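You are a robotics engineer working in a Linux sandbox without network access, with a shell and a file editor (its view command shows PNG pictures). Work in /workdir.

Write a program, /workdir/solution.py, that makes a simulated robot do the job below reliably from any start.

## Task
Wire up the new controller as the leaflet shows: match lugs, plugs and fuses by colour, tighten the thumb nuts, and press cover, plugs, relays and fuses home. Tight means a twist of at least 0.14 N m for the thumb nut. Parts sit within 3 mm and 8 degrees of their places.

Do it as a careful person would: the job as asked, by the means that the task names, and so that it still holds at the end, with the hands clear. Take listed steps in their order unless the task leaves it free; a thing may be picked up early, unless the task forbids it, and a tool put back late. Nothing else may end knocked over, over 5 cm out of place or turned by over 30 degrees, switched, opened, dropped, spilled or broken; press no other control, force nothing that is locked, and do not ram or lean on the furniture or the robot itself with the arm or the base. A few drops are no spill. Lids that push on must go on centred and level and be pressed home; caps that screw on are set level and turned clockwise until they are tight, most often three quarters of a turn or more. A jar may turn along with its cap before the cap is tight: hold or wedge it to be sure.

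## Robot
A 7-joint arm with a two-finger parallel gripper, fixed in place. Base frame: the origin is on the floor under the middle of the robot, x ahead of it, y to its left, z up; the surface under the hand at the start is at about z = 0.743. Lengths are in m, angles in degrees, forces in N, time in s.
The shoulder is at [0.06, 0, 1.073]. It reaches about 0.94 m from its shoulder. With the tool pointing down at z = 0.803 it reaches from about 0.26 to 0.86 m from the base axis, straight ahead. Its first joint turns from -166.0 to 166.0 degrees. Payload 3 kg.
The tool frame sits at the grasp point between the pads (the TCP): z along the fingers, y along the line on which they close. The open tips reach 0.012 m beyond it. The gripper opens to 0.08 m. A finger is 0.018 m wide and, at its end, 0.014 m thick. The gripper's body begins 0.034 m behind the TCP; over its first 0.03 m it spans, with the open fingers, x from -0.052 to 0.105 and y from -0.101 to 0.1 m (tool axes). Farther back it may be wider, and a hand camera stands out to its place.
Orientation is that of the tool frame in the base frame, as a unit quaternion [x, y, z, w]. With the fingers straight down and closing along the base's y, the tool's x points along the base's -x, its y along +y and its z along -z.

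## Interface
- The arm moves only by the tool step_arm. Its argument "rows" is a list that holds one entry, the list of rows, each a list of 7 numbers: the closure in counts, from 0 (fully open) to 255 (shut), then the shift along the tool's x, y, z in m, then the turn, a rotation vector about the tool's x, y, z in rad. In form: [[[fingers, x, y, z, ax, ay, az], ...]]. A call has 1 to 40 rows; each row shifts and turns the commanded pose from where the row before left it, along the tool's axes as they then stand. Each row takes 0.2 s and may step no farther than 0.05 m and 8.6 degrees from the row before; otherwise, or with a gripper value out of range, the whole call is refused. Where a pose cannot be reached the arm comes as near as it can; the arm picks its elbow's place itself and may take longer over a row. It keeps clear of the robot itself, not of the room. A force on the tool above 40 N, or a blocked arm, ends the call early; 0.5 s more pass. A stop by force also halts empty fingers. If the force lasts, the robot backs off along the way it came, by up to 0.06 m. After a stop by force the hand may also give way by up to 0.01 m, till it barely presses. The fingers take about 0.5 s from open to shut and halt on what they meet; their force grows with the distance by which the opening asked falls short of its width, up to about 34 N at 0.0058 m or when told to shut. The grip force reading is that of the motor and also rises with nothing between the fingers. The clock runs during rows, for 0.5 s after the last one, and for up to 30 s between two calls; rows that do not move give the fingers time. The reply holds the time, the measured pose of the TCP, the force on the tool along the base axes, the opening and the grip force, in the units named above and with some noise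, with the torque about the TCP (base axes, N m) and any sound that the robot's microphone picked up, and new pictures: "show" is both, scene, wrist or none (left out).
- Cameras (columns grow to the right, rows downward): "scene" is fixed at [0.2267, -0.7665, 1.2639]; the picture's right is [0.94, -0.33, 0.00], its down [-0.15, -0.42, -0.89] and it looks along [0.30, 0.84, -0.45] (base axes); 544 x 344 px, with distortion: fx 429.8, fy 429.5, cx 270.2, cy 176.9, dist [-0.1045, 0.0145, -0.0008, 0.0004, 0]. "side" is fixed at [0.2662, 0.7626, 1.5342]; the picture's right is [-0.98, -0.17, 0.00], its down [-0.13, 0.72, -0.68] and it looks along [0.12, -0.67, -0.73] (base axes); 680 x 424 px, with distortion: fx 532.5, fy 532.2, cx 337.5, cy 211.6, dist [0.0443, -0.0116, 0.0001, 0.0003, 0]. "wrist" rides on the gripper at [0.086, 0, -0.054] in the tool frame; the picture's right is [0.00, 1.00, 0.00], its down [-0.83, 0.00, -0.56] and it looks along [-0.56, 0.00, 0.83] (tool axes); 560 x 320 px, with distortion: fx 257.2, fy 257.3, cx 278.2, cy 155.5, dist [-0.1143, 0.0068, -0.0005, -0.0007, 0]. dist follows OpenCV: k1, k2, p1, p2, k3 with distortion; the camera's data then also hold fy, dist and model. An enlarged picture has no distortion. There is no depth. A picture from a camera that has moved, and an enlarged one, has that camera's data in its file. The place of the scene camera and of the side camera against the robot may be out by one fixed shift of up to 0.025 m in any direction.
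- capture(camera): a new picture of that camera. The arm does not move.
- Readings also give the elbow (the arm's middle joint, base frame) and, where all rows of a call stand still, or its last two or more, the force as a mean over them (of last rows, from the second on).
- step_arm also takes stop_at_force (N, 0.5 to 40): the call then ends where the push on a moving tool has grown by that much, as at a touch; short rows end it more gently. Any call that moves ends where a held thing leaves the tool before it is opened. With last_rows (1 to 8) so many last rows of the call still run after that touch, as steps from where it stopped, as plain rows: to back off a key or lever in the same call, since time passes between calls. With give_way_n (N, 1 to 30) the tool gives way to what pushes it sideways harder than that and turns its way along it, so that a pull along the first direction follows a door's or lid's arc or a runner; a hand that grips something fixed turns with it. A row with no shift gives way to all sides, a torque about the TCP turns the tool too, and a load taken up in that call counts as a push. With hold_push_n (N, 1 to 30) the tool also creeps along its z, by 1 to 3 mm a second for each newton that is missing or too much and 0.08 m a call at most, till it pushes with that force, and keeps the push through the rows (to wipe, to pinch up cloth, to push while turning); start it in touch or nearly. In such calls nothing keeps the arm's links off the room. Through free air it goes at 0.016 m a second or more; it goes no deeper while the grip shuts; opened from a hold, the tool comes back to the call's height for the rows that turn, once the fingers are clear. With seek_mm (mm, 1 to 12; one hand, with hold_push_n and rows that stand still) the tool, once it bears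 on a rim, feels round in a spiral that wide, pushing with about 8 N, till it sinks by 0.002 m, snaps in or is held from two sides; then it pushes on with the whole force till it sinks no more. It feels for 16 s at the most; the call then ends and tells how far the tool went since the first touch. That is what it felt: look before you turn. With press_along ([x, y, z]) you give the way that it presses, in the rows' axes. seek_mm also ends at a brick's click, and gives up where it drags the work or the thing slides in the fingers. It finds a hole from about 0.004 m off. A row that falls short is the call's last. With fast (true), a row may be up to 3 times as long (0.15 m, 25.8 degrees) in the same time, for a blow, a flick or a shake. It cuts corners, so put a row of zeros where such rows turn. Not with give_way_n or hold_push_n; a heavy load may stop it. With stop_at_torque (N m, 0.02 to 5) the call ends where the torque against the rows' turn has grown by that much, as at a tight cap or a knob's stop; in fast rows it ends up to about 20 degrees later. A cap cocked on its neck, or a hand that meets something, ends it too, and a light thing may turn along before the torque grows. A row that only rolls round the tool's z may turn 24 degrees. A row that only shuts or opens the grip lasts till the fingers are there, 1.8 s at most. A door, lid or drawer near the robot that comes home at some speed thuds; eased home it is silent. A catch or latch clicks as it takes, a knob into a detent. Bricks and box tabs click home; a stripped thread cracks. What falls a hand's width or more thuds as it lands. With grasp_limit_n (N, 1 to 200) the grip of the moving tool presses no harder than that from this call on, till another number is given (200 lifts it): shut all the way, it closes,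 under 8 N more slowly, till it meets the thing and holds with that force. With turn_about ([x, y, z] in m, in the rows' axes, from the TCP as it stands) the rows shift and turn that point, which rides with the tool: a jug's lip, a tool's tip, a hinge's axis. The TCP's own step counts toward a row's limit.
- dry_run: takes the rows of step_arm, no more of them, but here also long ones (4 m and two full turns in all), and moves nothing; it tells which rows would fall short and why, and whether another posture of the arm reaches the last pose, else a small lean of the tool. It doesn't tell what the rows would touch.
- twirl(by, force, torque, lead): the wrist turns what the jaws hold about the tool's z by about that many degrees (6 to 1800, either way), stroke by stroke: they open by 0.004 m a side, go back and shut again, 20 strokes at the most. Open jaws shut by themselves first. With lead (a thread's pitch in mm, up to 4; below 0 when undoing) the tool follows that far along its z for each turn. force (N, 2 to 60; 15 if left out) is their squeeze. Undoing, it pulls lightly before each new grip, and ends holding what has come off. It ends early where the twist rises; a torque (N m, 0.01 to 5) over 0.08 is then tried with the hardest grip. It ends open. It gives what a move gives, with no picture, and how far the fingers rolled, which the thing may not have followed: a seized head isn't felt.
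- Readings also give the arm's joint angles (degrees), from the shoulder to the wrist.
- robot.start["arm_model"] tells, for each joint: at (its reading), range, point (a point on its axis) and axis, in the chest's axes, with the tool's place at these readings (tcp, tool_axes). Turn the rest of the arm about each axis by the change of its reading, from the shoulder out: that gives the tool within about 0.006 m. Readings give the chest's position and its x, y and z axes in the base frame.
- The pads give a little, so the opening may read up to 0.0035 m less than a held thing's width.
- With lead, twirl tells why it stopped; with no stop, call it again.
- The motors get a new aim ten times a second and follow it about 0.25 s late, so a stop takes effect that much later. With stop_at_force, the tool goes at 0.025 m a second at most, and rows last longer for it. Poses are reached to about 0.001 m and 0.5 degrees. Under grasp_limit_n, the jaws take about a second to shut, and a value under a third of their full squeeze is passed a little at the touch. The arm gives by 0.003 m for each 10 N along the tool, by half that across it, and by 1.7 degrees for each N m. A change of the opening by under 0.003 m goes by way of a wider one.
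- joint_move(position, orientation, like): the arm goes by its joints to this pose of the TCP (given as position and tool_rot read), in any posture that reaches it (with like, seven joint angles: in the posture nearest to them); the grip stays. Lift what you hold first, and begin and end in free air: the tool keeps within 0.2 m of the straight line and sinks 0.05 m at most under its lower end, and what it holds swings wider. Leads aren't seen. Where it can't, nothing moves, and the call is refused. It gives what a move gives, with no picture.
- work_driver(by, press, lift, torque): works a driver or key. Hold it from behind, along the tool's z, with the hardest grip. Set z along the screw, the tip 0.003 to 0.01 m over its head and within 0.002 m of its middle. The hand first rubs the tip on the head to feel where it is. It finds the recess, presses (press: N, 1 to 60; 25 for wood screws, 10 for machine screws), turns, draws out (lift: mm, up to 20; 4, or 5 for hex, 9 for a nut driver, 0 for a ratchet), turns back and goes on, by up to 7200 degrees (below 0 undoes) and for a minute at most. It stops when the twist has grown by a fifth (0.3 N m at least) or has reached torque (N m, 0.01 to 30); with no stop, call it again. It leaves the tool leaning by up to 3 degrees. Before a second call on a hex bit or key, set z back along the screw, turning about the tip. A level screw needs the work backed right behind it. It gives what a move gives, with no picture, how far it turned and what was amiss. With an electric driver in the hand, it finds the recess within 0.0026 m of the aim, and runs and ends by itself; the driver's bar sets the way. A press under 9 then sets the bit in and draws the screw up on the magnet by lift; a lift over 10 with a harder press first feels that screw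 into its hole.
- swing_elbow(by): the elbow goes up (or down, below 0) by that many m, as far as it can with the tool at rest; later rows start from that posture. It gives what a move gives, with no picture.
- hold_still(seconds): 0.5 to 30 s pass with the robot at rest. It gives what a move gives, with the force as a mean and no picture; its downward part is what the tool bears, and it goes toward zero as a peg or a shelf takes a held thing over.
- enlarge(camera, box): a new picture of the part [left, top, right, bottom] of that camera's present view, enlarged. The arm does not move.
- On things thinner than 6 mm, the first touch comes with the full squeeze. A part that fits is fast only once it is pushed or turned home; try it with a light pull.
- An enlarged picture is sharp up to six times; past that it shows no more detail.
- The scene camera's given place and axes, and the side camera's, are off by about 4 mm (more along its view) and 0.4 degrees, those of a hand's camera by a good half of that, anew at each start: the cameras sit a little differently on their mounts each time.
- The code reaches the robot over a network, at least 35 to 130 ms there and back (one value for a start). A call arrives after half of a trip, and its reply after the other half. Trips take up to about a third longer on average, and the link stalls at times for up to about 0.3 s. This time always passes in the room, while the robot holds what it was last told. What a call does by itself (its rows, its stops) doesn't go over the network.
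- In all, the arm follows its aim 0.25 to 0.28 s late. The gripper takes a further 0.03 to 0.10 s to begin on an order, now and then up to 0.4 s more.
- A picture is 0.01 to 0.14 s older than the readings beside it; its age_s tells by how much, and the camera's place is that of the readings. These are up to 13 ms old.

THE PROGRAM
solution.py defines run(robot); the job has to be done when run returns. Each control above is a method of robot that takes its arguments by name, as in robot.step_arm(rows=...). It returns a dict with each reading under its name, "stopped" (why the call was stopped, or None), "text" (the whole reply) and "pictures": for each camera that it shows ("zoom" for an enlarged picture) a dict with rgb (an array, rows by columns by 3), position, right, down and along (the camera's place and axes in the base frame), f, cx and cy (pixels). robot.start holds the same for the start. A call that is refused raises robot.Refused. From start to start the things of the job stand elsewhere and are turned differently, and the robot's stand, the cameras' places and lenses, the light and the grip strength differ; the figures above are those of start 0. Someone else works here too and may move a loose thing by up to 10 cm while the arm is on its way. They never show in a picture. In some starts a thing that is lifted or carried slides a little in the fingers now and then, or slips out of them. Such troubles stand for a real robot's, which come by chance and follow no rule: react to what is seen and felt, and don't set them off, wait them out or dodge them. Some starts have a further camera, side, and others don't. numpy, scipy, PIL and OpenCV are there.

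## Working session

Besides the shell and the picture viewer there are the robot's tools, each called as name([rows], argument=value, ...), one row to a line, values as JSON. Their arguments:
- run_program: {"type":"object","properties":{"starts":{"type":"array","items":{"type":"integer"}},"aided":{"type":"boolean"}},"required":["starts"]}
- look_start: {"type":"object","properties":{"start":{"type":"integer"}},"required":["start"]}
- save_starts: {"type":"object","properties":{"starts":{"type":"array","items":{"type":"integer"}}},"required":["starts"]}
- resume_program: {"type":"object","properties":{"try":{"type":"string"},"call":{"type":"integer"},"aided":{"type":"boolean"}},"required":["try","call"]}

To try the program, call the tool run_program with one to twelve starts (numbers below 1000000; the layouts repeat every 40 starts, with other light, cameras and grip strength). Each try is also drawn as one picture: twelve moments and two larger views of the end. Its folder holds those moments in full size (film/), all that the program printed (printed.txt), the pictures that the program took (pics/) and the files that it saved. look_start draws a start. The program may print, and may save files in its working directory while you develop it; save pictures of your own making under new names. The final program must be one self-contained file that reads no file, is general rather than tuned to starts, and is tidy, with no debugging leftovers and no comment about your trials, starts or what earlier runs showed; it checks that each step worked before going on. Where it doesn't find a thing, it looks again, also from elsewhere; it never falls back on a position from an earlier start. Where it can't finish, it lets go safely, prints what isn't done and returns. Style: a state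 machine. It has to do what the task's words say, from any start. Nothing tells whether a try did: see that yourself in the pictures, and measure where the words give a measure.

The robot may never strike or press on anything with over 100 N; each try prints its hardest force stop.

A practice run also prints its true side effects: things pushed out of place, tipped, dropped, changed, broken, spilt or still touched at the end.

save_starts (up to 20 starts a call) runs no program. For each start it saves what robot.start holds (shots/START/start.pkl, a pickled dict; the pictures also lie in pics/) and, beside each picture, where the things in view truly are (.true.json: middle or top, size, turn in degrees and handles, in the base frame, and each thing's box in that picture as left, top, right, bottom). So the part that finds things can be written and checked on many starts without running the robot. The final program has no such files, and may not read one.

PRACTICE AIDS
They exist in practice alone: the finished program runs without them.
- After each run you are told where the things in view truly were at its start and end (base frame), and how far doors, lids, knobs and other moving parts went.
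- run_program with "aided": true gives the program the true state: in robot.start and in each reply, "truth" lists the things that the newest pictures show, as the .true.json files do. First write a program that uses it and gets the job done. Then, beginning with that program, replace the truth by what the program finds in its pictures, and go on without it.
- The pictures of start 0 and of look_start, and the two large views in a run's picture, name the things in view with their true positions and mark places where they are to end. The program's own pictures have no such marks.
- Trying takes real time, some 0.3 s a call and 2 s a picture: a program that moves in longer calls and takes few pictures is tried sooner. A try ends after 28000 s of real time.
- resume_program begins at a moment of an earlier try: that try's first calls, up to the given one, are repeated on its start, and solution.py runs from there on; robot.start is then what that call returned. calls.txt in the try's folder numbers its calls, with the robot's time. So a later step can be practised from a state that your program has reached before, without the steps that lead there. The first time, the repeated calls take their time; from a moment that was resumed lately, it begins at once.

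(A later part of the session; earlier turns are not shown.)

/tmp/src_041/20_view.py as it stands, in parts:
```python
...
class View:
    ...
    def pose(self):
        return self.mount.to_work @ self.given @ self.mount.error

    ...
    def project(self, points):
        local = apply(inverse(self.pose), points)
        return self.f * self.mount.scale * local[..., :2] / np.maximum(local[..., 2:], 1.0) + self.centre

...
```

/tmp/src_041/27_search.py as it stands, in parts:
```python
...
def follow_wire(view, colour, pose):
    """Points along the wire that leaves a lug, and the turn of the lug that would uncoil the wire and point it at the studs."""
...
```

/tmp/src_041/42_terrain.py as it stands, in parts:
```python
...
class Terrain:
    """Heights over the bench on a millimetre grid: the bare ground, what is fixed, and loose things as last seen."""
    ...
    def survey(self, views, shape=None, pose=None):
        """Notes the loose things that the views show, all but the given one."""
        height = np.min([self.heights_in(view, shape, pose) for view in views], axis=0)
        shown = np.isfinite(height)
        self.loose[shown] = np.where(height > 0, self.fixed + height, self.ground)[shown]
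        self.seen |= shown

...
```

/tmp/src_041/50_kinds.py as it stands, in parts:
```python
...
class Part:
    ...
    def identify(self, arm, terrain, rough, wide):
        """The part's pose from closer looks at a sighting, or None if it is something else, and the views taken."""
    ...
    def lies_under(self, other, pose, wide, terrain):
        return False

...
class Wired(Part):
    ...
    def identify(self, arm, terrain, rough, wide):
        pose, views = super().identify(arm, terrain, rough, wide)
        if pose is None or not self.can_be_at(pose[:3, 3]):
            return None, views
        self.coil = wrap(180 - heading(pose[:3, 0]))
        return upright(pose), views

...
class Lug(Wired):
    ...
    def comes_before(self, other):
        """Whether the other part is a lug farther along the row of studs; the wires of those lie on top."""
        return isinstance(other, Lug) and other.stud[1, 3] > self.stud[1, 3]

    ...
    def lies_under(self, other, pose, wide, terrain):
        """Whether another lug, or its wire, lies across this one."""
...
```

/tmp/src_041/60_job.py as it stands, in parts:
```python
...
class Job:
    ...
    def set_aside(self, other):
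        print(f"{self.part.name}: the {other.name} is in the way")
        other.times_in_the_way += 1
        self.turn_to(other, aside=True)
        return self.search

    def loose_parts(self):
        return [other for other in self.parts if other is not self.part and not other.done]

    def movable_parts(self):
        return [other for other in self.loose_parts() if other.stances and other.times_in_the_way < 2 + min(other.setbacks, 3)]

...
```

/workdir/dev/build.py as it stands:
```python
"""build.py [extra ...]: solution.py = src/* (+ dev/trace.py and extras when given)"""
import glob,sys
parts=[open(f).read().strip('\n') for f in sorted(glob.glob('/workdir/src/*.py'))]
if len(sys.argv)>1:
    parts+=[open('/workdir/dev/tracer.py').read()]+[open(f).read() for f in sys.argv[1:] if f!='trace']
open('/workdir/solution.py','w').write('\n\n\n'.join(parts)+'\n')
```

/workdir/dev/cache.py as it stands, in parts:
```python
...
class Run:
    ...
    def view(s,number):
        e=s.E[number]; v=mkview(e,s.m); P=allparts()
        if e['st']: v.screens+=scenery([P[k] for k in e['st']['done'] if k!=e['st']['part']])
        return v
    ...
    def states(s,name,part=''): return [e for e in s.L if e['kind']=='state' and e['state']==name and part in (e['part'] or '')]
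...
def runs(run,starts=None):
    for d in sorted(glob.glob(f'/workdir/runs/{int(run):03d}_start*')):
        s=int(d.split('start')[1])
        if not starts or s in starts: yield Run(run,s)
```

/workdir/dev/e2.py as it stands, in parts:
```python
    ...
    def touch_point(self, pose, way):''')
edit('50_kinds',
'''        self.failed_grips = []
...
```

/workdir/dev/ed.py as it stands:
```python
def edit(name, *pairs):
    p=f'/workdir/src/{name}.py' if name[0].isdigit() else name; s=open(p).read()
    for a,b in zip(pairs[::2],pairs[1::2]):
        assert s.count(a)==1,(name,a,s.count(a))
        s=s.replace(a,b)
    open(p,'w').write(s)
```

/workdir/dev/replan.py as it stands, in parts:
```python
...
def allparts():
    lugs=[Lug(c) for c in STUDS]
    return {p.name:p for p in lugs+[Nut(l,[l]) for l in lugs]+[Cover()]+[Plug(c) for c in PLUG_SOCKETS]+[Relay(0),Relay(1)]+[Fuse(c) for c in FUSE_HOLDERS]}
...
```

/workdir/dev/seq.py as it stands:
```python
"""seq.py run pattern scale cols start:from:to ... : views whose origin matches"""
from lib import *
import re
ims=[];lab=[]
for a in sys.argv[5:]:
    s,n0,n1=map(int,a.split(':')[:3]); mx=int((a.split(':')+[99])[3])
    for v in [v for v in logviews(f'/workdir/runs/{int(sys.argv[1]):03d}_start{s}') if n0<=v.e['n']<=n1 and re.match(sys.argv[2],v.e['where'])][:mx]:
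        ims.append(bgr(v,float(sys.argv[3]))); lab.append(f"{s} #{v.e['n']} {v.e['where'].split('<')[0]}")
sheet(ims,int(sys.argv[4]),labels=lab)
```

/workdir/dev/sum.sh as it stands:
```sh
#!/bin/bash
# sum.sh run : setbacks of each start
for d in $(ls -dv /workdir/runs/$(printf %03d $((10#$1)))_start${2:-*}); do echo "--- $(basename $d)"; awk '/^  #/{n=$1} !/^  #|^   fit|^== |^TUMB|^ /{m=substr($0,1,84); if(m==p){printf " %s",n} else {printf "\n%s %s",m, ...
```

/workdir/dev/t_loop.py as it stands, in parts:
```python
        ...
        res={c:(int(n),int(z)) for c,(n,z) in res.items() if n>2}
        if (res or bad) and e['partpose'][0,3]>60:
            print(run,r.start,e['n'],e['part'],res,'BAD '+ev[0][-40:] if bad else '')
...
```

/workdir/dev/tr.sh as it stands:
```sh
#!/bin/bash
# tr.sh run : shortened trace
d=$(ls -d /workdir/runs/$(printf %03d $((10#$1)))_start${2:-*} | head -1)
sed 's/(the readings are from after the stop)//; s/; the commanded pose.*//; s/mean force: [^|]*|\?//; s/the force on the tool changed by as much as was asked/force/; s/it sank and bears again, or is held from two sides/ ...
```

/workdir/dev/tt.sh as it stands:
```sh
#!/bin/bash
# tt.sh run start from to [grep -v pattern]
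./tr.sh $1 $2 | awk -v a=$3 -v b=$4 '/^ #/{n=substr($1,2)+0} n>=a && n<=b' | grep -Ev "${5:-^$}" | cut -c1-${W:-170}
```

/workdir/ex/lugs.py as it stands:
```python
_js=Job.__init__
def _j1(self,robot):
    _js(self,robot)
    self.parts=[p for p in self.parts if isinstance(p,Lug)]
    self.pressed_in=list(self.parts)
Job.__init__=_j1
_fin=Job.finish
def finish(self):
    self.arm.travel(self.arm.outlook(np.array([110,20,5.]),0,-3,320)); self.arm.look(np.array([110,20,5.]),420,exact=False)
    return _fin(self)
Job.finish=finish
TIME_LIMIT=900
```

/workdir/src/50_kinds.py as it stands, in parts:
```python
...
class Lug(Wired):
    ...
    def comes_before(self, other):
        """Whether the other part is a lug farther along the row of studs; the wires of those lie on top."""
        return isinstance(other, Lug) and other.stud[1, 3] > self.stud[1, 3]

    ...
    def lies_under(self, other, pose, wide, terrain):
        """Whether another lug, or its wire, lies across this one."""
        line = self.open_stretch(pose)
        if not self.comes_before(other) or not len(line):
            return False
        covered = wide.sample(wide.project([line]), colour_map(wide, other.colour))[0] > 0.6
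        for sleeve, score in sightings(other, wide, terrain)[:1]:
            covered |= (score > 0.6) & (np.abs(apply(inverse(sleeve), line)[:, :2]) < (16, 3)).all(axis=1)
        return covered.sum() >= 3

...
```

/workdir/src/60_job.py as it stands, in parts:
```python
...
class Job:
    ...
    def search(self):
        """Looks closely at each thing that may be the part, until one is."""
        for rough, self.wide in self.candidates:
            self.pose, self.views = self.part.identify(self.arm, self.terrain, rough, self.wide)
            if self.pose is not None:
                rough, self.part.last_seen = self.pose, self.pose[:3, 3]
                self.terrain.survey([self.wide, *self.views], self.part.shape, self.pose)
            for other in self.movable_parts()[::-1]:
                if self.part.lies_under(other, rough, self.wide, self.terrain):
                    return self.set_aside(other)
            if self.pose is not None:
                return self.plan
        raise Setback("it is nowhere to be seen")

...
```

View /tmp/m.png

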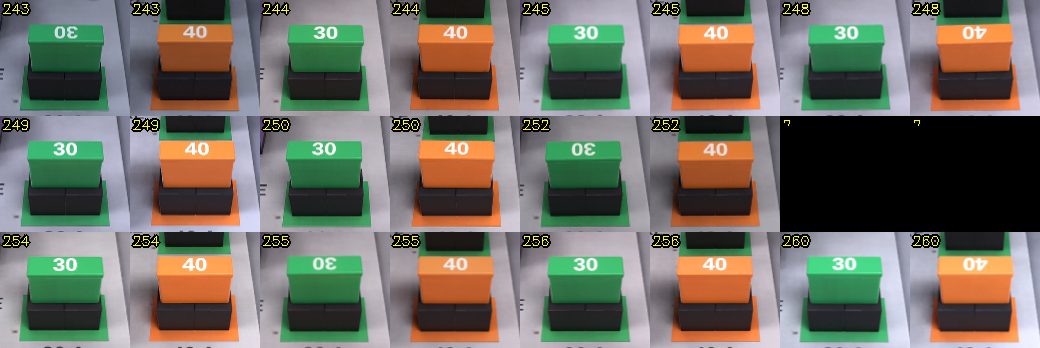

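```bash
cd /workdir/dev; python seq.py 041 'look_around|approach' 0.6 4 253:55:345:20; W=150 ./tt.sh 041 253 56 135 'fit |settle|view|let_go|grasp' | head -70
```

```text
== search green lug (after call 57, cpu 11)
 #58 t117 travel<look_around p[82.9 151.2 234.9] y-0 l3 d[-1.7 1.2 -1.2] F[-0.1 -0. 0.5] w18.9/0 
green lug: the red lug is in the way
== search red lug (after call 60, cpu 13)
 #61 t120 travel<look_around p[82.9 151.2 235. ] y-0 l3 d[-1.7 1.2 -1.1] F[-0. 0.2 0.1] w18.9/0 
== plan red lug (after call 63, cpu 14)
 route cost 31.4 w11/31 y194 l-0 m16 -> [238. 135. 6.] y4 l-0 m52 coil -224
== approach red lug (after call 63, cpu 15)
 #64 t129 travel<approach p[163.7 113.3 66.7] y194 l0 d[0.7 0.6 -1.1] F[0.8 -0.8 -0.6] w31.1/0 
== pick_up red lug (after call 65, cpu 15)
 #67 t133 touch<reach_down p[162.2 113.2 19.4] y194 l0 d[0.1 0.1 0.2] F[-0.1 -0.6 0.2] w31.1/0 
 #71 t141 pick_up p[162.7 112.9 46.4] y194 l1 d[0.6 -0.2 0.4] F[-0.4 -0.4 -1.8] w11.0/44 
 #72 t144 travel<carry p[163.6 114. 73.9] y188 l1 d[0. 0. 0.] F[0.4 -1.1 -0.6] w11.3/44 stop 5: force
red lug: stop 5: force
== recover red lug (after call 72, cpu 15)
 #73 t145 recover p[167. 83.3 75.5] y188 l1 d[0.2 -0.9 1.6] F[0.2 0.1 -0.3] w11.3/44 
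 #79 t160 travel<unwind p[64.3 54.7 196.5] y-6 l0 d[-0.8 -0.8 0.6] F[-0. 0.6 -0.1] w60.2/0 
 #80 t162 unwind<recover p[65.1 55.4 225.3] y-6 l0 d[0. 0. 0.] F[-0.1 0.1 -0.4] w60.2/0 
== search green lug (after call 80, cpu 15)
 #81 t163 travel<look_around p[88.5 88.5 235.1] y0 l3 d[-1.2 1.5 -1.1] F[-0.4 0.5 0.8] w60.2/0 
== plan green lug (after call 83, cpu 17)
 route cost 6.8 w11/21 y-87 l-1 m26 -> seat y-0 l0 m49 coil 87
== approach green lug (after call 83, cpu 17)
 #84 t168 travel<approach p[138.7 155.2 64.9] y-86 l1 d[0.6 -0.9 1. ] F[0.6 0.6 -0.2] w20.2/0 
== pick_up green lug (after call 85, cpu 17)
 #89 t174 touch<reach_down p[137.3 156.9 13.2] y-87 l0 d[-0.3 0.6 -1.6] F[-0.1 -1.1 -0.1] w20.2/0 
 #93 t179 pick_up p[137.5 156.3 43.5] y-87 l0 d[-0.1 0. -1.3] F[-0.6 0.6 0.7] w10.8/44 
 #94 t188 travel<carry p[36.9 0.7 44.1] y0 l0 d[1.6 0.7 -0.2] F[-0.4 -0.4 0.8] w10.8/44 
 #96 t189 look<pose_in_hand p[36.8 0.6 43.4] y0 l0 d[1.5 0.7 -0.9] F[-0.3 -0. 0.1] w10.8/44 
== put_in green lug (after call 97, cpu 18)
 #101 t196 press<seek p[36.3 -0.4 26.2] y0 l0 d[0. 0. 0.] F[-1.3 0.4 2.6] w10.8/44 went: [-0.0002, -0.0001, -0.0093] | stop 8: sank
== check green lug (after call 103, cpu 18)
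== search yellow lug (after call 105, cpu 19)
 #106 t202 travel<look_around p[86.9 150. 235.6] y-0 l3 d[2.3 -0. -0.5] F[-0. 0.1 -0.2] w18.9/0 
== plan yellow lug (after call 108, cpu 21)
 route cost 8.1 w11/20 y58 l0 m54 -> seat y180 l-0 m21 coil 122
== approach yellow lug (after call 108, cpu 21)
 #109 t207 travel<approach p[217.7 142.9 62.9] y58 l0 d[2. -0. -0.7] F[-0.3 -0.1 -0.8] w20.1/0 
== pick_up yellow lug (after call 110, cpu 21)
 #113 t212 touch<reach_down p[213.6 141.7 15.1] y58 l0 d[-1.3 -1.1 0.6] F[0.7 0. -0.1] w20.1/0 
 #117 t216 pick_up p[215. 141.2 44.7] y58 l0 d[0.1 -1.6 0.2] F[-0.1 -0.1 -0.3] w11.1/44 
 #118 t225 travel<carry p[37.3 40.8 49.2] y180 l0 d[-0.3 -1.3 2.5] F[-0.2 -0.2 0.9] w11.1/44 
== put_in yellow lug (after call 119, cpu 21)
 #123 t236 press<seek p[37.4 42. 27.7] y182 l1 d[0. 0. 0.] F[0.2 -0.1 3.6] w11.1/44 went: [-0.0004, -0.0002, 0.0] | stop 8: sank
== check yellow lug (after call 125, cpu 21)
== search red lug (after call 127, cpu 22)
 #128 t246 travel<look_around p[102.6 42.3 234.1] y0 l3 d[-3.4 0.4 -2.1] F[-0.2 -1.5 -0.1] w19.2/0 
```

View /tmp/m.png

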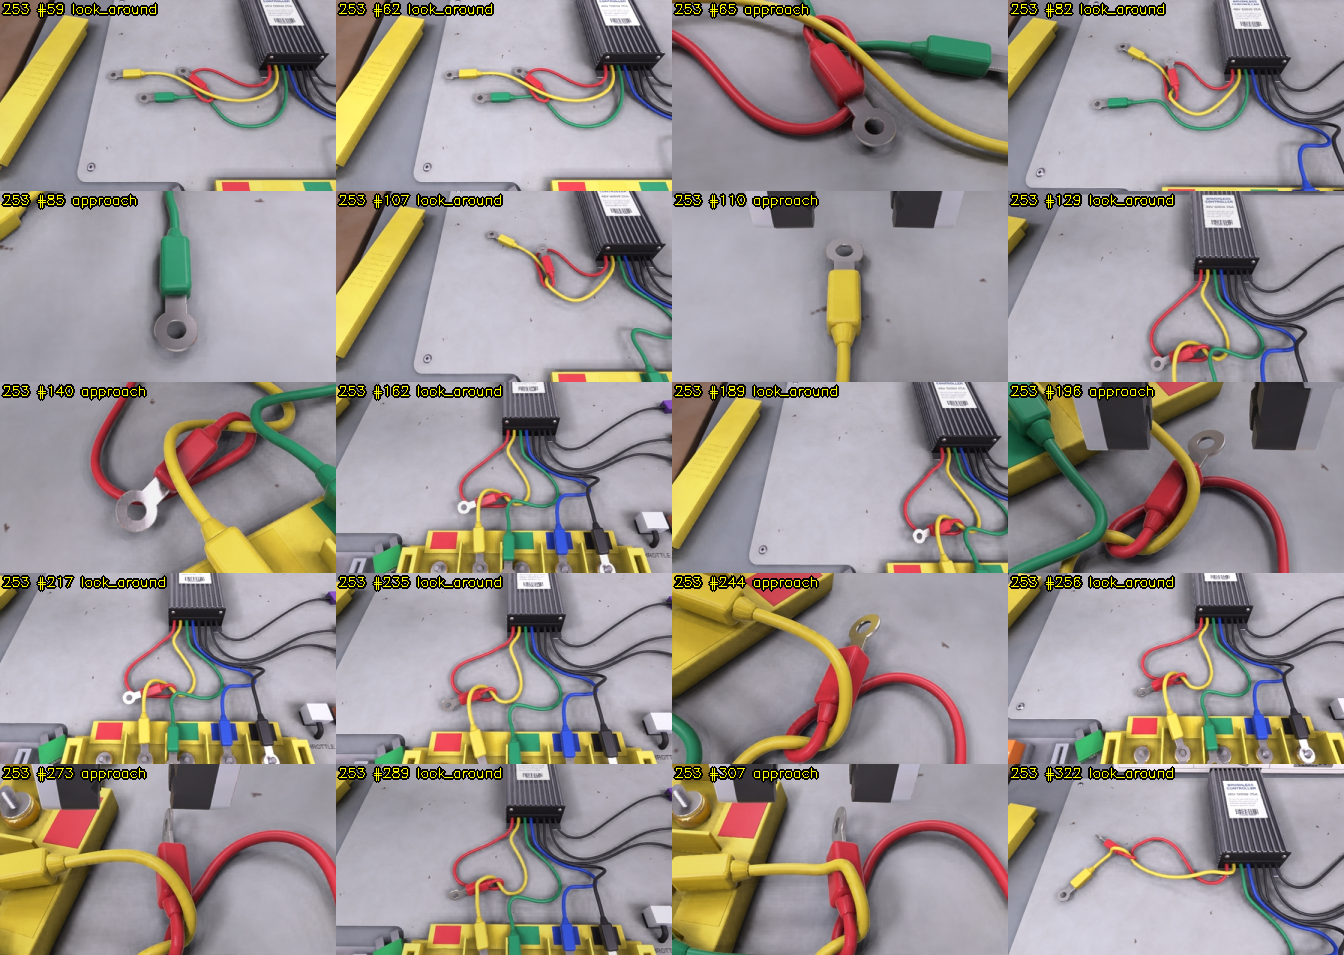

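```bash
cd /workdir/dev; python seq.py 041 'identify|approach' 1.0 2 253:62:66:2 253:130:141:2; cp /tmp/m.png /tmp/m1.png; python seq.py 028 'look_around|approach' 0.6 4 133:55:160:12; ./sum.sh 028 133; sed -n '/^def follow_wire/,/^def [a-z]/p' ../src/27_search.py; ls ../runs | grep -E "start(13|53|93|133|173|213)$"
```

```text
--- 028_start133
green lug: the red lug is in the way #56
cover: it does not go in #558 #568 #597
The controller is wired up. #832
def follow_wire(view, colour, pose):
    """Points along the wire that leaves a lug, and the turn of the lug that would uncoil the wire and point it at the studs."""
    image = cv2.GaussianBlur(colour_map(view, colour), (0, 0), 1.0)
    cv2.fillConvexPoly(image, view.outline(apply(pose, SLEEVE.corners)), 0.3)
    bends = np.array([-40, -24, -12, -4, 4, 12, 24, 40])
    paths, turns, scores = apply(pose, [[(-17, 0, 0)]]), np.zeros(1), np.zeros(1)
    outward, best = heading(-pose[:3, 0]), (0.0, paths[0], 0.0)
    while len(paths[0]) < 80 and norm((paths[0, -1] - OUTLET)[:2]) > 50:
        paths, turns = np.repeat(paths, len(bends), axis=0), (turns[:, None] + bends).ravel()
        angles = np.radians(outward + turns)
        tips = paths[:, -1] + 4 * np.column_stack([np.cos(angles), np.sin(angles), 0 * angles])
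        fresh = (np.linalg.norm(paths - tips[:, None], axis=2).min(axis=1) > 3.5) & view.shows(tips)
        scores = (scores[:, None] - (bends / 50) ** 2).ravel() + fresh * view.sample(view.project([tips]), image)[0] - 0.35
        order = np.argsort(-scores)
        _, first = np.unique(np.rint(np.column_stack([tips[order, :2] / 2, turns[order] / 15])), axis=0, return_index=True)
        kept = order[np.sort(first)[:300]]
        paths, turns, scores = np.concatenate([paths, tips[:, None]], axis=1)[kept], turns[kept], scores[kept]
        if scores[0] > best[0]:
            best = scores[0], paths[0], turns[0]
    _, path, turned = best
    onward = heading(OUTLET - path[-1])
    return path, turned + wrap(onward - outward - turned) - onward
022_start93
028_start133
030_start133
037_start133
```

View /tmp/m1.png

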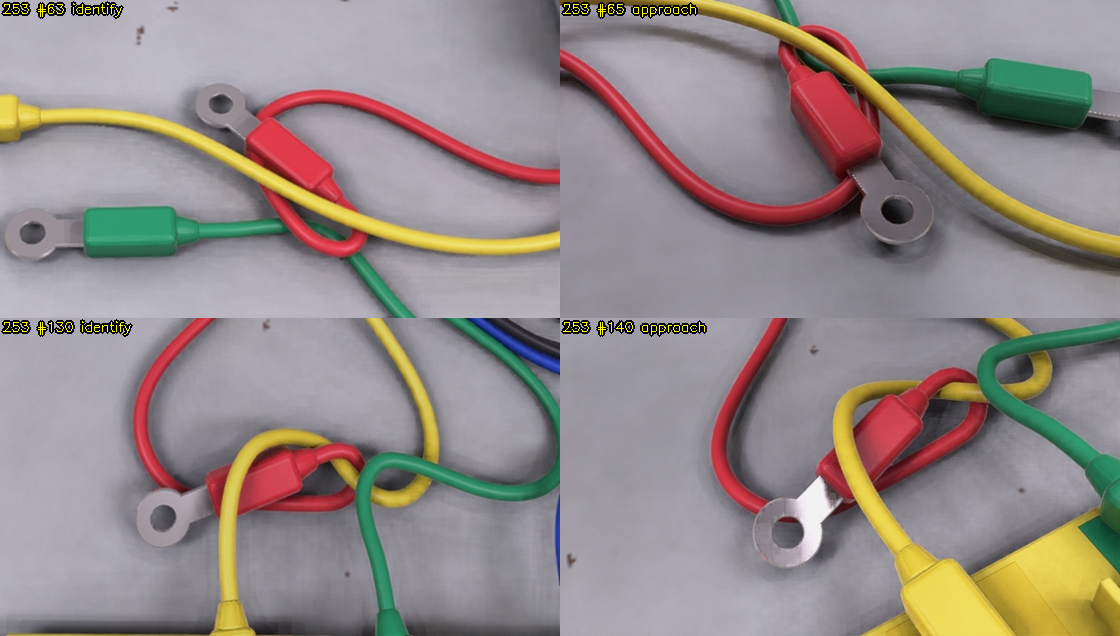

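View /tmp/m.png

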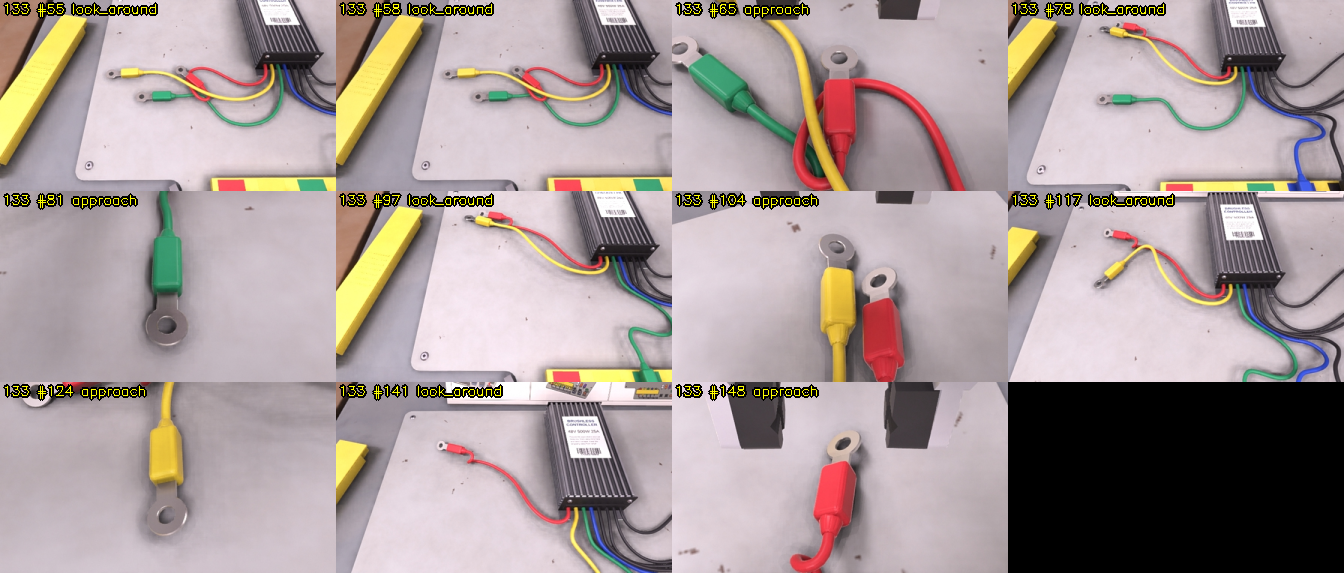

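```bash
cd /workdir/dev; W=150 ./tt.sh 041 260 38 52 'settle|let_go|fit app' | head -24; W=170 ./tt.sh 041 252 796 830 'settle|let_go|is_held' | head -30; W=170 ./tt.sh 041 255 830 853 'settle|let_go|is_held' | head -24; python seq.py 041 'pose_in_hand|approach' 0.6 4 260:38:50:2 252:770:830:4 255:820:853:3 260:160:200:3
```

```text
 #38 view 12 identify<identify at [105. 150. 6.]
 fit lying_pose q0.79 at[104.4 149.9 5.5] x[0.02 1. 0.01] z[0.03 -0.01 1. ]
== plan blue lug (after call 38, cpu 9)
 route cost 7.6 w11/20 y89 l9 m58 -> seat y180 l10 m26 coil 91
== approach blue lug (after call 38, cpu 9)
 #39 t73 travel<approach p[104.8 139.2 64.3] y89 l9 d[0.6 -0.1 -0.1] F[0.4 0.1 0.4] w20.2/0 
 #40 view 13 approach at [105. 158. 6.]
== pick_up blue lug (after call 40, cpu 9)
 #43 t77 touch<reach_down p[104. 139.6 15.3] y89 l9 d[0.2 0.4 0.1] F[-0. 0.6 0. ] w20.2/0 
 #44 t79 grasp<pick_up p[104. 139.5 15.2] y89 l9 d[0.1 0.3 0. ] F[-0.1 -0.1 0. ] w11.6/12 
 #45 t79 grasp<pick_up p[104. 139.5 15.2] y89 l9 d[0.1 0.3 0. ] F[-0.1 -0.1 0.2] w11.5/16 
 #46 t80 grasp<pick_up p[104. 139.5 15.2] y89 l9 d[0.1 0.3 0. ] F[0.1 -0.2 -0.1] w11.2/34 
 #47 t82 pick_up p[104. 139.2 44.6] y89 l9 d[0.1 0. -0.6] F[0.6 0.5 -0.2] w11.3/34 
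 #48 t90 travel<carry p[36.7 -42.3 46.3] y180 l10 d[0.1 -0.3 -0.4] F[-0.4 0.1 0.5] w11.2/34 
 #49 view 14 pose_in_hand<carry at [19. -42. 37.]
 fit pose_in_hand q0.64 at[31.4 -42.1 38.8] x[-0.98 -0. 0.18] z[0.18 -0.02 0.98]
blue lug: it has slid in the fingers
== put_back blue lug (after call 49, cpu 10)
 #50 t100 travel<carry p[104.1 147.4 35.5] y89 l19 d[0.1 1.6 -1.1] F[0.1 -0.3 0.6] w11.2/34 
 #51 view 15 pose_in_hand<carry at [104. 159. 27.]
 fit pose_in_hand q0.71 at[103.4 153.6 24.3] x[0.03 1. 0.05] z[0.02 -0.05 1. ]
== set_down blue lug (after call 51, cpu 10)
 #52 t102 ease<set_down p[104.1 147.3 35.5] y89 l19 d[0.1 1.5 -1.1] F[-0.1 -0.3 -0.1] w11.2/34 
 #800 t1478 press<seek p[24. -271. 33.4] y179 l45 d[0. 0. 0.] F[-1.3 0.2 7.4] w29.1/27 went: [-0.0021, -0.0031, 0.0]
 #806 t1503 press<seek p[24.3 -268.9 33.1] y176 l45 d[0. 0. 0.] F[-1.4 0.5 7.4] w29.1/28 went: [-0.0023, -0.0008, -0.0005]
green fuse: it does not go in
== recover green fuse (after call 809, cpu 99)
 #810 t1508 recover p[23.6 -269.3 48.3] y178 l46 d[-0.8 0. -0.4] F[0. -0.3 1.8] w29.1/28 
 #811 t1510 travel<carry p[25.3 -269.8 60.8] y181 l46 d[-0.7 0.1 0.5] F[-0. 0.7 0.1] w29.1/27 
 #813 t1511 look<pose_in_hand p[25.3 -269.8 60.9] y181 l46 d[-0.7 0.1 0.6] F[-0. 0.1 -0.2] w29.1/28 
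 #814 view 128 pose_in_hand<carry at [9. -270. 46.]
 fit pose_in_hand q0.47 at[16.4 -269.8 60.2] x[-0.02 1. -0. ] z[0.1 0. 1. ]
== put_in green fuse (after call 814, cpu 100)
 #816 t1520 press<seek p[27.7 -270.2 25.4] y181 l40 d[0. 0. 0.] F[0.6 0.2 5.4] w29.1/28 went: [0.0007, 0.0007, -0.0009] | stop 8: the force on the tool passed its limit a
 #820 t1526 press<install p[30.8 -271. 23.3] y181 l39 d[0. 0. 0.] F[0.9 0.8 12.6] w29.1/27 stop 5: the force on the tool passed its limit at 40 N 
 #824 t1533 press<seek p[28.9 -270.1 25. ] y181 l40 d[0. 0. 0.] F[0.1 -0. 2.3] w29.1/28 went: [0.0003, 0.0003, -0.0004] | stop 8: the force on the tool passed its limit a
green fuse: it does not go in
== recover green fuse (after call 827, cpu 100)
 #828 t1539 recover p[28.1 -270.1 40.2] y181 l40 d[-0.5 0.3 -0.7] F[0.4 -0.4 0.3] w29.1/27 
== put_back green fuse (after call 828, cpu 100)
 #829 t1545 travel<carry p[115.9 134.3 84.7] y-5 l46 d[0. 0. 0.] F[-1. 1. 0.8] w0.0/22 stop 30: the held thing left the tool
green fuse: stop 30: the held thing left the tool
== recover green fuse (after call 829, cpu 101)
 #830 t1414 travel<carry p[109. -130.7 85.2] y-12 l48 d[-1. -0.7 0.3] F[-0.3 0.6 0. ] w28.8/37 
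 #831 t1420 travel<carry p[-29.5 -269.5 59.7] y180 l40 d[-0.6 0.4 -1.2] F[0.7 -0.6 0.7] w28.8/37 
 #833 t1421 look<pose_in_hand p[-29.5 -269.3 59.6] y180 l40 d[-0.6 0.6 -1.3] F[-0.1 0.1 -0.1] w28.8/36 
 #834 view 130 pose_in_hand<carry at [-40. -270. 44.]
 fit pose_in_hand q0.79 at[-41.8 -269.5 49.7] x[0.01 1. 0.01] z[0.26 -0.02 0.96]
== put_in orange fuse (after call 834, cpu 92)
 #837 t1432 press<seek p[-22.7 -269.2 34. ] y180 l25 d[0. 0. 0.] F[2.1 -0.1 6.8] w28.8/37 went: [0.0039, 0.0035, -0.0083] | stop 8: sank
 #841 t1444 press<seek p[-23.3 -270.5 33.2] y180 l25 d[0. 0. 0.] F[0.5 -0.2 7.4] w28.8/37 went: [0.0046, 0.0041, -0.0086] | stop 8: sank
 #847 t1458 press<seek p[-23.4 -271.6 32.7] y180 l24 d[0. 0. 0.] F[0.6 -0.1 8.7] w28.8/37 went: [0.0068, 0.0038, -0.0088] | stop 8: sank
orange fuse: it does not go in
== recover orange fuse (after call 849, cpu 92)
 #850 t1462 recover p[-22.8 -272.4 48.1] y180 l24 d[0.6 -0.8 -0.7] F[0.2 0.4 -0.6] w28.8/36 
 #851 t1464 travel<carry p[-30.9 -269.2 64.6] y180 l24 d[-0.2 0.4 0.3] F[-0.3 0.4 0.5] w28.8/36 
 #852 view 131 pose_in_hand<carry at [-40. -270. 46.]
 fit pose_in_hand q0.90 at[-38.2 -269.3 52.5] x[0. 1. -0.01] z[-0.49 0.01 0.87]
orange fuse: it has slid in the fingers
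== put_back orange fuse (after call 852, cpu 93)
 #853 t1472 travel<carry p[127.2 186.7 40.1] y-12 l34 d[0.8 -2. 1.2] F[-0.6 1.1 -0.3] w28.8/37 
```

View /tmp/m.png

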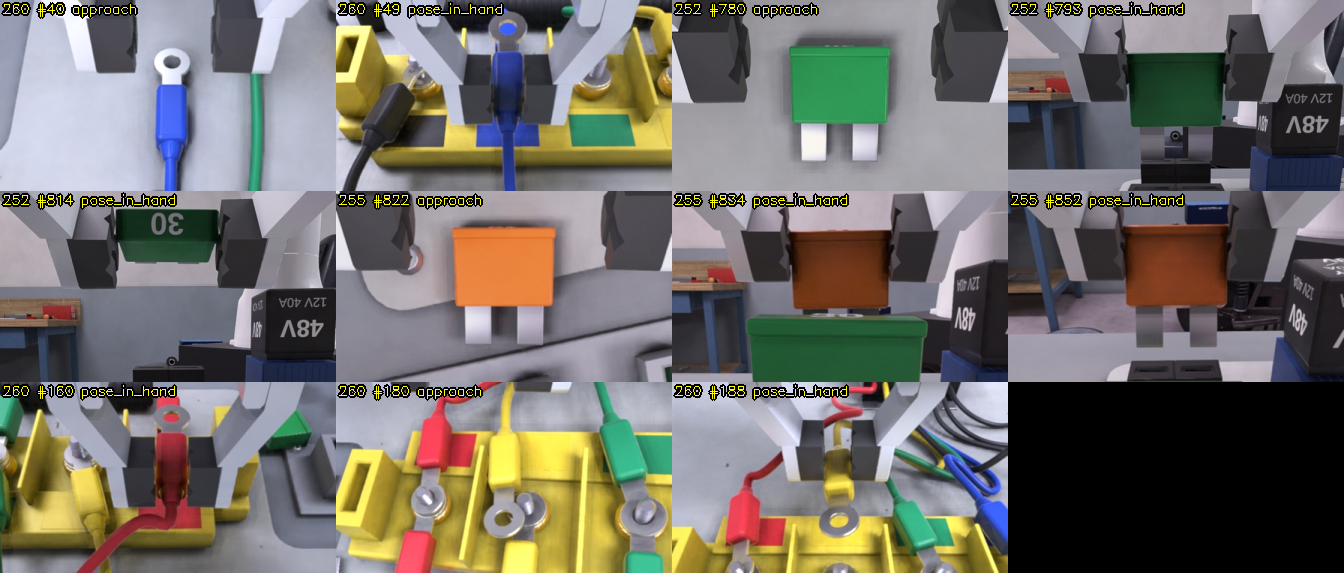

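```bash
cd /workdir/dev; python - <<'E'
from ed import edit
edit('50_kinds','''        if not self.comes_before(other) or not len(line):
            return False
        covered''','''        if not isinstance(other, Lug) or not len(line):
            return False
        covered''',
'''        """Whether the other part is a lug farther along the row of studs; the wires of those lie on top."""''','''        """Whether the other part is a lug farther along the row of studs; the wires of those mostly lie on top."""''')
edit('60_job','''        """Looks closely at each thing that may be the part, until one is."""
        for rough, self.wide in self.candidates:
            self.pose, self.views = self.part.identify(self.arm, self.terrain, rough, self.wide)
            if self.pose is not None:
                rough, self.part.last_seen = self.pose, self.pose[:3, 3]
                self.terrain.survey([self.wide, *self.views], self.part.shape, self.pose)
            for other in self.movable_parts()[::-1]:
                if self.part.lies_under(other, rough, self.wide, self.terrain):
                    return self.set_aside(other)
''','''        """Looks closely at each thing that may be the part, until one is. What lies on top of it is moved first."""
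        part = self.part
        for rough, self.wide in self.candidates:
            self.pose, self.views = part.identify(self.arm, self.terrain, rough, self.wide)
            if self.pose is not None:
                rough, part.last_seen = self.pose, self.pose[:3, 3]
                self.terrain.survey([self.wide, *self.views], part.shape, self.pose)
            above = [other for other in self.loose_parts()[self.aside:] if part.lies_under(other, rough, self.wide, self.terrain)]
            if any(other.comes_before(part) for other in above):
                print(f"{part.name}: it would tangle with the wire on top of it, so it stays")
                part.times_in_the_way += 1
                return self.next_part
            for other in self.movable_parts()[::-1]:
                if other in above:
                    return self.set_aside(other)
''')
E
cd ..; python dev/build.py ex/lugs.py; cd dev; cat > t_rev.py <<'E'
from cache import *
import sys,gc
ims=[]
for run in sys.argv[1:]:
  for r in runs(run):
    for e in r.states('plan',' lug'):
        if not e['aside']: continue
        P=allparts(); p=P[e['part']]; w=r.view(e['wide']); T=Terrain(); pose=e['partpose']
        p.wire,_=follow_wire(w,p.colour,pose)
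        loose=[q for q in P.values() if isinstance(q,Lug) and q is not p and q.name not in e['done']][1:]
        hit=[q.name for q in loose if q.comes_before(p) and p.lies_under(q,pose,w,T)]
        if hit:
            print(run,r.start,e['n'],p.name,hit)
            c=np.rint(w.project(pose[:3,3])).astype(int); im=cv2.getRectSubPix(w.rgb[:,:,::-1].astype(np.uint8),(168,128),(float(c[0]),float(c[1]))); im=cv2.resize(im,None,fx=2,fy=2)
            cv2.putText(im,f"{r.start} {e['n']} {p.name} {hit}"[:48],(2,12),0,0.4,(0,0,0)); ims.append(im)
    del r; gc.collect()
ims=ims[:12]; ims+=[ims[0]*0]*(-len(ims)%4)
cv2.imwrite('/tmp/m.png',np.vstack([np.hstack(ims[i:i+4]) for i in range(0,len(ims),4)]))
E
python t_rev.py 028 029 036 038 039 041
```

```text
028 133 63 red lug ['yellow lug']
038 207 664 yellow lug ['green lug']
039 207 208 green lug ['blue lug']
039 247 215 green lug ['blue lug']
039 247 241 green lug ['blue lug']
041 243 60 red lug ['yellow lug']
041 253 63 red lug ['yellow lug']
```

View /tmp/m.png

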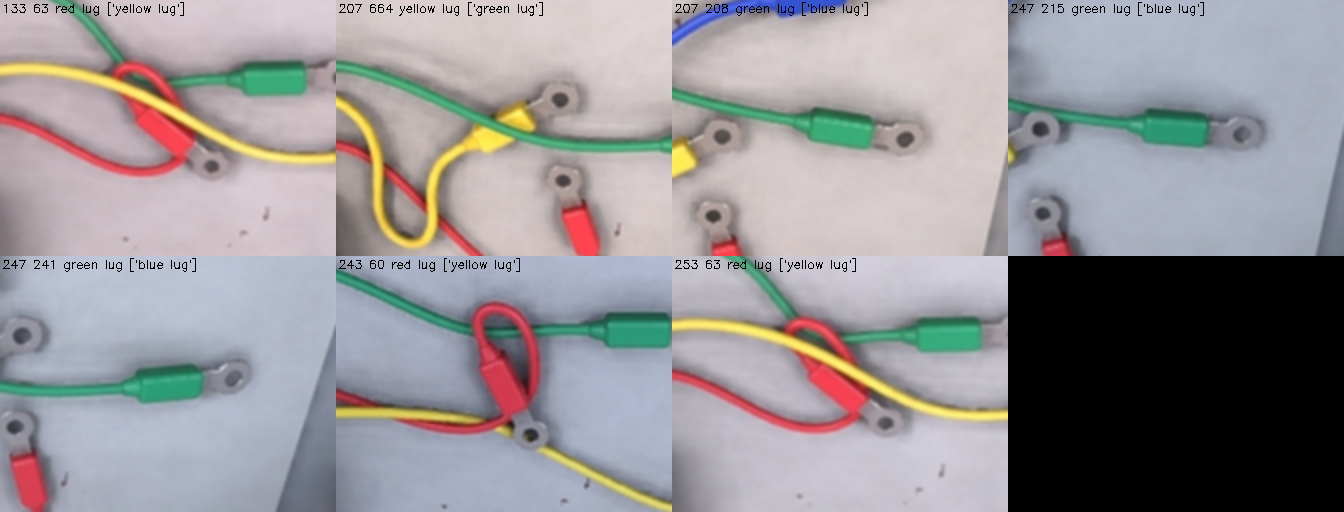

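run_program(starts=[253,293,333,283,323])

```text
start 253: the program ran to its end; ended at 338 s after 193 calls; force stops 0; side effects: none; picture: runs/042_start253/film.png
truly, at the start (base frame, m): red power lug middle [0.477, 0.432, 0.749], turned -91.0 degrees; yellow power lug middle [0.416, 0.504, 0.748], turned -42.0 degrees; green power lug middle [0.423, 0.446, 0.748], turned -44.0 degrees; blue power lug middle [0.413, 0.406, 0.748], turned -47.0 degrees; black power lug middle [0.392, 0.375, 0.748], turned -46.0 degrees; thumb nut middle [0.153, 0.415, 0.75], turned -47.0 degrees; thumb nut middle [0.211, 0.379, 0.75], turned -41.0 degrees; thumb nut middle [0.201, 0.318, 0.75], turned -11.0 degrees; thumb nut middle [0.256, 0.313, 0.75], turned 127.0 degrees; thumb nut middle [0.26, 0.254, 0.75], turned -162.0 degrees; terminal cover middle [0.322, 0.578, 0.752], turned -148.0 degrees; white throttle plug middle [0.679, 0.167, 0.749], turned 42.0 degrees; orange hall plug middle [0.741, 0.178, 0.749], turned 47.0 degrees; purple brake plug middle [0.797, 0.218, 0.749], turned 50.0 degrees; power relay middle [0.212, 0.453, 0.765], turned -45.0 degrees; power relay middle [0.252, 0.412, 0.765], turned -45.0 degrees
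truly, at the end (base frame, m): red power lug middle [0.396, 0.303, 0.761], turned 47.0 degrees; yellow power lug middle [0.424, 0.273, 0.762], turned 48.0 degrees; green power lug middle [0.455, 0.243, 0.761], turned 46.0 degrees; blue power lug middle [0.485, 0.213, 0.762], turned 44.0 degrees; black power lug middle [0.515, 0.183, 0.764], turned 42.0 degrees; thumb nut middle [0.153, 0.415, 0.75], turned -47.0 degrees; thumb nut middle [0.211, 0.379, 0.75], turned -41.0 degrees; thumb nut middle [0.201, 0.318, 0.75], turned -11.0 degrees; thumb nut middle [0.256, 0.313, 0.75], turned 127.0 degrees; thumb nut middle [0.26, 0.254, 0.75], turned -162.0 degrees; terminal cover middle [0.322, 0.578, 0.752], turned -148.0 degrees; white throttle plug middle [0.706, 0.151, 0.749], turned 23.0 degrees; orange hall plug middle [0.741, 0.178, 0.749], turned 46.0 degrees; purple brake plug middle [0.797, 0.218, 0.749], turned 50.0 degrees; power relay middle [0.212, 0.453, 0.765], turned -45.0 degrees; power relay middle [0.252, 0.412, 0.765], turned -45.0 degrees

start 293: the program ran to its end; ended at 310 s after 190 calls; force stops 0; side effects: none; picture: runs/042_start293/film.png
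truly, at the start (base frame, m): red power lug middle [0.477, 0.432, 0.749], turned -91.0 degrees; yellow power lug middle [0.416, 0.504, 0.748], turned -42.0 degrees; green power lug middle [0.423, 0.446, 0.748], turned -44.0 degrees; blue power lug middle [0.413, 0.406, 0.748], turned -47.0 degrees; black power lug middle [0.392, 0.375, 0.748], turned -46.0 degrees; thumb nut middle [0.153, 0.415, 0.75], turned -47.0 degrees; thumb nut middle [0.211, 0.379, 0.75], turned -41.0 degrees; thumb nut middle [0.201, 0.318, 0.75], turned -11.0 degrees; thumb nut middle [0.256, 0.313, 0.75], turned 127.0 degrees; thumb nut middle [0.26, 0.254, 0.75], turned -162.0 degrees; terminal cover middle [0.322, 0.578, 0.752], turned -148.0 degrees; white throttle plug middle [0.679, 0.167, 0.749], turned 42.0 degrees; orange hall plug middle [0.741, 0.178, 0.749], turned 47.0 degrees; purple brake plug middle [0.797, 0.218, 0.749], turned 50.0 degrees; power relay middle [0.212, 0.453, 0.765], turned -45.0 degrees; power relay middle [0.252, 0.412, 0.765], turned -45.0 degrees
truly, at the end (base frame, m): red power lug middle [0.393, 0.306, 0.762], turned 60.0 degrees; yellow power lug middle [0.424, 0.273, 0.761], turned 47.0 degrees; green power lug middle [0.455, 0.242, 0.761], turned 42.0 degrees; blue power lug middle [0.485, 0.213, 0.762], turned 43.0 degrees; black power lug middle [0.514, 0.183, 0.764], turned 44.0 degrees; thumb nut middle [0.153, 0.415, 0.75], turned -47.0 degrees; thumb nut middle [0.211, 0.379, 0.75], turned -41.0 degrees; thumb nut middle [0.201, 0.318, 0.75], turned -11.0 degrees; thumb nut middle [0.256, 0.313, 0.75], turned 127.0 degrees; thumb nut middle [0.26, 0.254, 0.75], turned -162.0 degrees; terminal cover middle [0.322, 0.578, 0.752],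 turned -148.0 degrees; white throttle plug middle [0.703, 0.153, 0.749], turned 20.0 degrees; orange hall plug middle [0.742, 0.177, 0.749], turned 44.0 degrees; purple brake plug middle [0.797, 0.218, 0.749], turned 50.0 degrees; power relay middle [0.212, 0.453, 0.765], turned -45.0 degrees; power relay middle [0.252, 0.412, 0.765], turned -45.0 degrees

start 333: the program ran to its end; ended at 307 s after 178 calls; force stops 0; side effects: none; picture: runs/042_start333/film.png
truly, at the start (base frame, m): red power lug middle [0.477, 0.432, 0.749], turned -91.0 degrees; yellow power lug middle [0.416, 0.504, 0.748], turned -42.0 degrees; green power lug middle [0.423, 0.446, 0.748], turned -44.0 degrees; blue power lug middle [0.413, 0.406, 0.748], turned -47.0 degrees; black power lug middle [0.392, 0.375, 0.748], turned -46.0 degrees; thumb nut middle [0.153, 0.415, 0.75], turned -47.0 degrees; thumb nut middle [0.211, 0.379, 0.75], turned -41.0 degrees; thumb nut middle [0.201, 0.318, 0.75], turned -11.0 degrees; thumb nut middle [0.256, 0.313, 0.75], turned 127.0 degrees; thumb nut middle [0.26, 0.254, 0.75], turned -162.0 degrees; terminal cover middle [0.322, 0.578, 0.752], turned -148.0 degrees; white throttle plug middle [0.679, 0.167, 0.749], turned 42.0 degrees; orange hall plug middle [0.741, 0.178, 0.749], turned 47.0 degrees; purple brake plug middle [0.797, 0.218, 0.749], turned 50.0 degrees; power relay middle [0.212, 0.453, 0.765], turned -45.0 degrees; power relay middle [0.252, 0.412, 0.765], turned -45.0 degrees
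truly, at the end (base frame, m): red power lug middle [0.393, 0.306, 0.762], turned 61.0 degrees; yellow power lug middle [0.425, 0.273, 0.761], turned 47.0 degrees; green power lug middle [0.456, 0.242, 0.761], turned 42.0 degrees; blue power lug middle [0.484, 0.213, 0.762], turned 45.0 degrees; black power lug middle [0.514, 0.183, 0.764], turned 43.0 degrees; thumb nut middle [0.153, 0.415, 0.75], turned -47.0 degrees; thumb nut middle [0.211, 0.379, 0.75], turned -41.0 degrees; thumb nut middle [0.201, 0.318, 0.75], turned -11.0 degrees; thumb nut middle [0.256, 0.313, 0.75], turned 127.0 degrees; thumb nut middle [0.26, 0.254, 0.75], turned -162.0 degrees; terminal cover middle [0.322, 0.578, 0.752], turned -148.0 degrees; white throttle plug middle [0.706, 0.151, 0.749], turned 24.0 degrees; orange hall plug middle [0.741, 0.178, 0.749], turned 47.0 degrees; purple brake plug middle [0.797, 0.218, 0.749], turned 50.0 degrees; power relay middle [0.212, 0.453, 0.765], turned -45.0 degrees; power relay middle [0.252, 0.412, 0.765], turned -45.0 degrees

start 283: the program ran to its end; ended at 1126 s after 499 calls; force stops 1, the hardest at 40 N; side effects: none; picture: runs/042_start283/film.png
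truly, at the start (base frame, m): red power lug middle [0.435, 0.539, 0.75], turned -113.0 degrees; yellow power lug middle [0.409, 0.661, 0.748], turned -60.0 degrees; green power lug middle [0.372, 0.559, 0.748], turned -45.0 degrees; blue power lug middle [0.363, 0.518, 0.748], turned -51.0 degrees; black power lug middle [0.353, 0.479, 0.748], turned -45.0 degrees; thumb nut middle [0.127, 0.526, 0.75], turned -60.0 degrees; thumb nut middle [0.153, 0.495, 0.75], turned -45.0 degrees; thumb nut middle [0.223, 0.381, 0.75], turned -43.0 degrees; thumb nut middle [0.177, 0.436, 0.75], turned -54.0 degrees; thumb nut middle [0.259, 0.358, 0.75], turned 170.0 degrees; terminal cover middle [0.3, 0.691, 0.752], turned 47.0 degrees; white throttle plug middle [0.643, 0.242, 0.749], turned 41.0 degrees; orange hall plug middle [0.704, 0.263, 0.749], turned 51.0 degrees; purple brake plug middle [0.764, 0.324, 0.749], turned 43.0 degrees; power relay middle [0.177, 0.559, 0.765], turned -45.0 degrees; power relay middle [0.273, 0.567, 0.757], turned -45.0 degrees
truly, at the end (base frame, m): red power lug middle [0.482, 0.653, 0.75], turned -39.0 degrees; yellow power lug middle [0.463, 0.673, 0.756], turned -42.0 degrees; green power lug middle [0.418, 0.35, 0.761], turned 50.0 degrees; blue power lug middle [0.448, 0.32, 0.762], turned 47.0 degrees; black power lug middle [0.48, 0.289, 0.763], turned 42.0 degrees; thumb nut middle [0.127, 0.526, 0.75], turned -60.0 degrees; thumb nut middle [0.153, 0.495, 0.75], turned -45.0 degrees; thumb nut middle [0.223, 0.381, 0.75], turned -43.0 degrees; thumb nut middle [0.177, 0.436, 0.75], turned -54.0 degrees; thumb nut middle [0.259, 0.358, 0.75], turned 170.0 degrees; terminal cover middle [0.3, 0.691, 0.752], turned 47.0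 degrees; white throttle plug middle [0.656, 0.231, 0.749], turned 24.0 degrees; orange hall plug middle [0.705, 0.262, 0.749], turned 51.0 degrees; purple brake plug middle [0.764, 0.324, 0.749], turned 43.0 degrees; power relay middle [0.177, 0.559, 0.765], turned -45.0 degrees; power relay middle [0.273, 0.567, 0.757], turned -45.0 degrees

start 323: the program ran to its end; ended at 436 s after 241 calls; force stops 0; side effects: none; picture: runs/042_start323/film.png
truly, at the start (base frame, m): red power lug middle [0.435, 0.539, 0.75], turned -113.0 degrees; yellow power lug middle [0.409, 0.661, 0.748], turned -60.0 degrees; green power lug middle [0.372, 0.559, 0.748], turned -45.0 degrees; blue power lug middle [0.363, 0.518, 0.748], turned -51.0 degrees; black power lug middle [0.353, 0.479, 0.748], turned -45.0 degrees; thumb nut middle [0.127, 0.526, 0.75], turned -60.0 degrees; thumb nut middle [0.153, 0.495, 0.75], turned -45.0 degrees; thumb nut middle [0.223, 0.381, 0.75], turned -43.0 degrees; thumb nut middle [0.177, 0.436, 0.75], turned -54.0 degrees; thumb nut middle [0.259, 0.358, 0.75], turned 170.0 degrees; terminal cover middle [0.3, 0.691, 0.752], turned 47.0 degrees; white throttle plug middle [0.643, 0.242, 0.749], turned 41.0 degrees; orange hall plug middle [0.704, 0.263, 0.749], turned 51.0 degrees; purple brake plug middle [0.764, 0.324, 0.749], turned 43.0 degrees; power relay middle [0.177, 0.559, 0.765], turned -45.0 degrees; power relay middle [0.273, 0.567, 0.757], turned -45.0 degrees
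truly, at the end (base frame, m): red power lug middle [0.36, 0.41, 0.762], turned 51.0 degrees; yellow power lug middle [0.384, 0.384, 0.764], turned 69.0 degrees; green power lug middle [0.419, 0.351, 0.762], turned 52.0 degrees; blue power lug middle [0.448, 0.321, 0.764], turned 51.0 degrees; black power lug middle [0.478, 0.29, 0.766], turned 49.0 degrees; thumb nut middle [0.127, 0.526, 0.75], turned -60.0 degrees; thumb nut middle [0.153, 0.495, 0.75], turned -45.0 degrees; thumb nut middle [0.223, 0.381, 0.75], turned -43.0 degrees; thumb nut middle [0.177, 0.436, 0.75], turned -54.0 degrees; thumb nut middle [0.259, 0.358, 0.75], turned 170.0 degrees; terminal cover middle [0.3, 0.691, 0.752], turned 47.0 degrees; white throttle plug middle [0.648, 0.238, 0.749], turned 36.0 degrees; orange hall plug middle [0.704, 0.263, 0.749], turned 51.0 degrees; purple brake plug middle [0.764, 0.324, 0.749], turned 43.0 degrees; power relay middle [0.177, 0.559, 0.765], turned -45.0 degrees; power relay middle [0.273, 0.567, 0.757], turned -45.0 degrees
```

```bash
cd /workdir/dev; ./sum.sh 042 | cut -c1-150; python seq.py 042 'look_around|finish' 0.6 4 253:50:400:4 293:50:400:4 333:50:400:4 283:50:400:4 323:50:400:4
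```

```text
--- 042_start253
green lug: the red lug is in the way #61
red lug: it would tangle with the wire on top of it, so it stays #64
The controller is wired up. #193
--- 042_start283
green lug: the red lug is in the way #64
red lug: it would tangle with the wire on top of it, so it stays #67
red lug: it is nowhere to be seen #281 #488
OUT OF TIME #492
Not done: red lug. #499
--- 042_start293
green lug: the red lug is in the way #62
red lug: it would tangle with the wire on top of it, so it stays #65
The controller is wired up. #190
--- 042_start323
green lug: the red lug is in the way #58
red lug: it would tangle with the wire on top of it, so it stays #61
green lug: it is not home yet #180 #205
The controller is wired up. #241
--- 042_start333
green lug: the red lug is in the way #56
red lug: it would tangle with the wire on top of it, so it stays #59
The controller is wired up. #178
```

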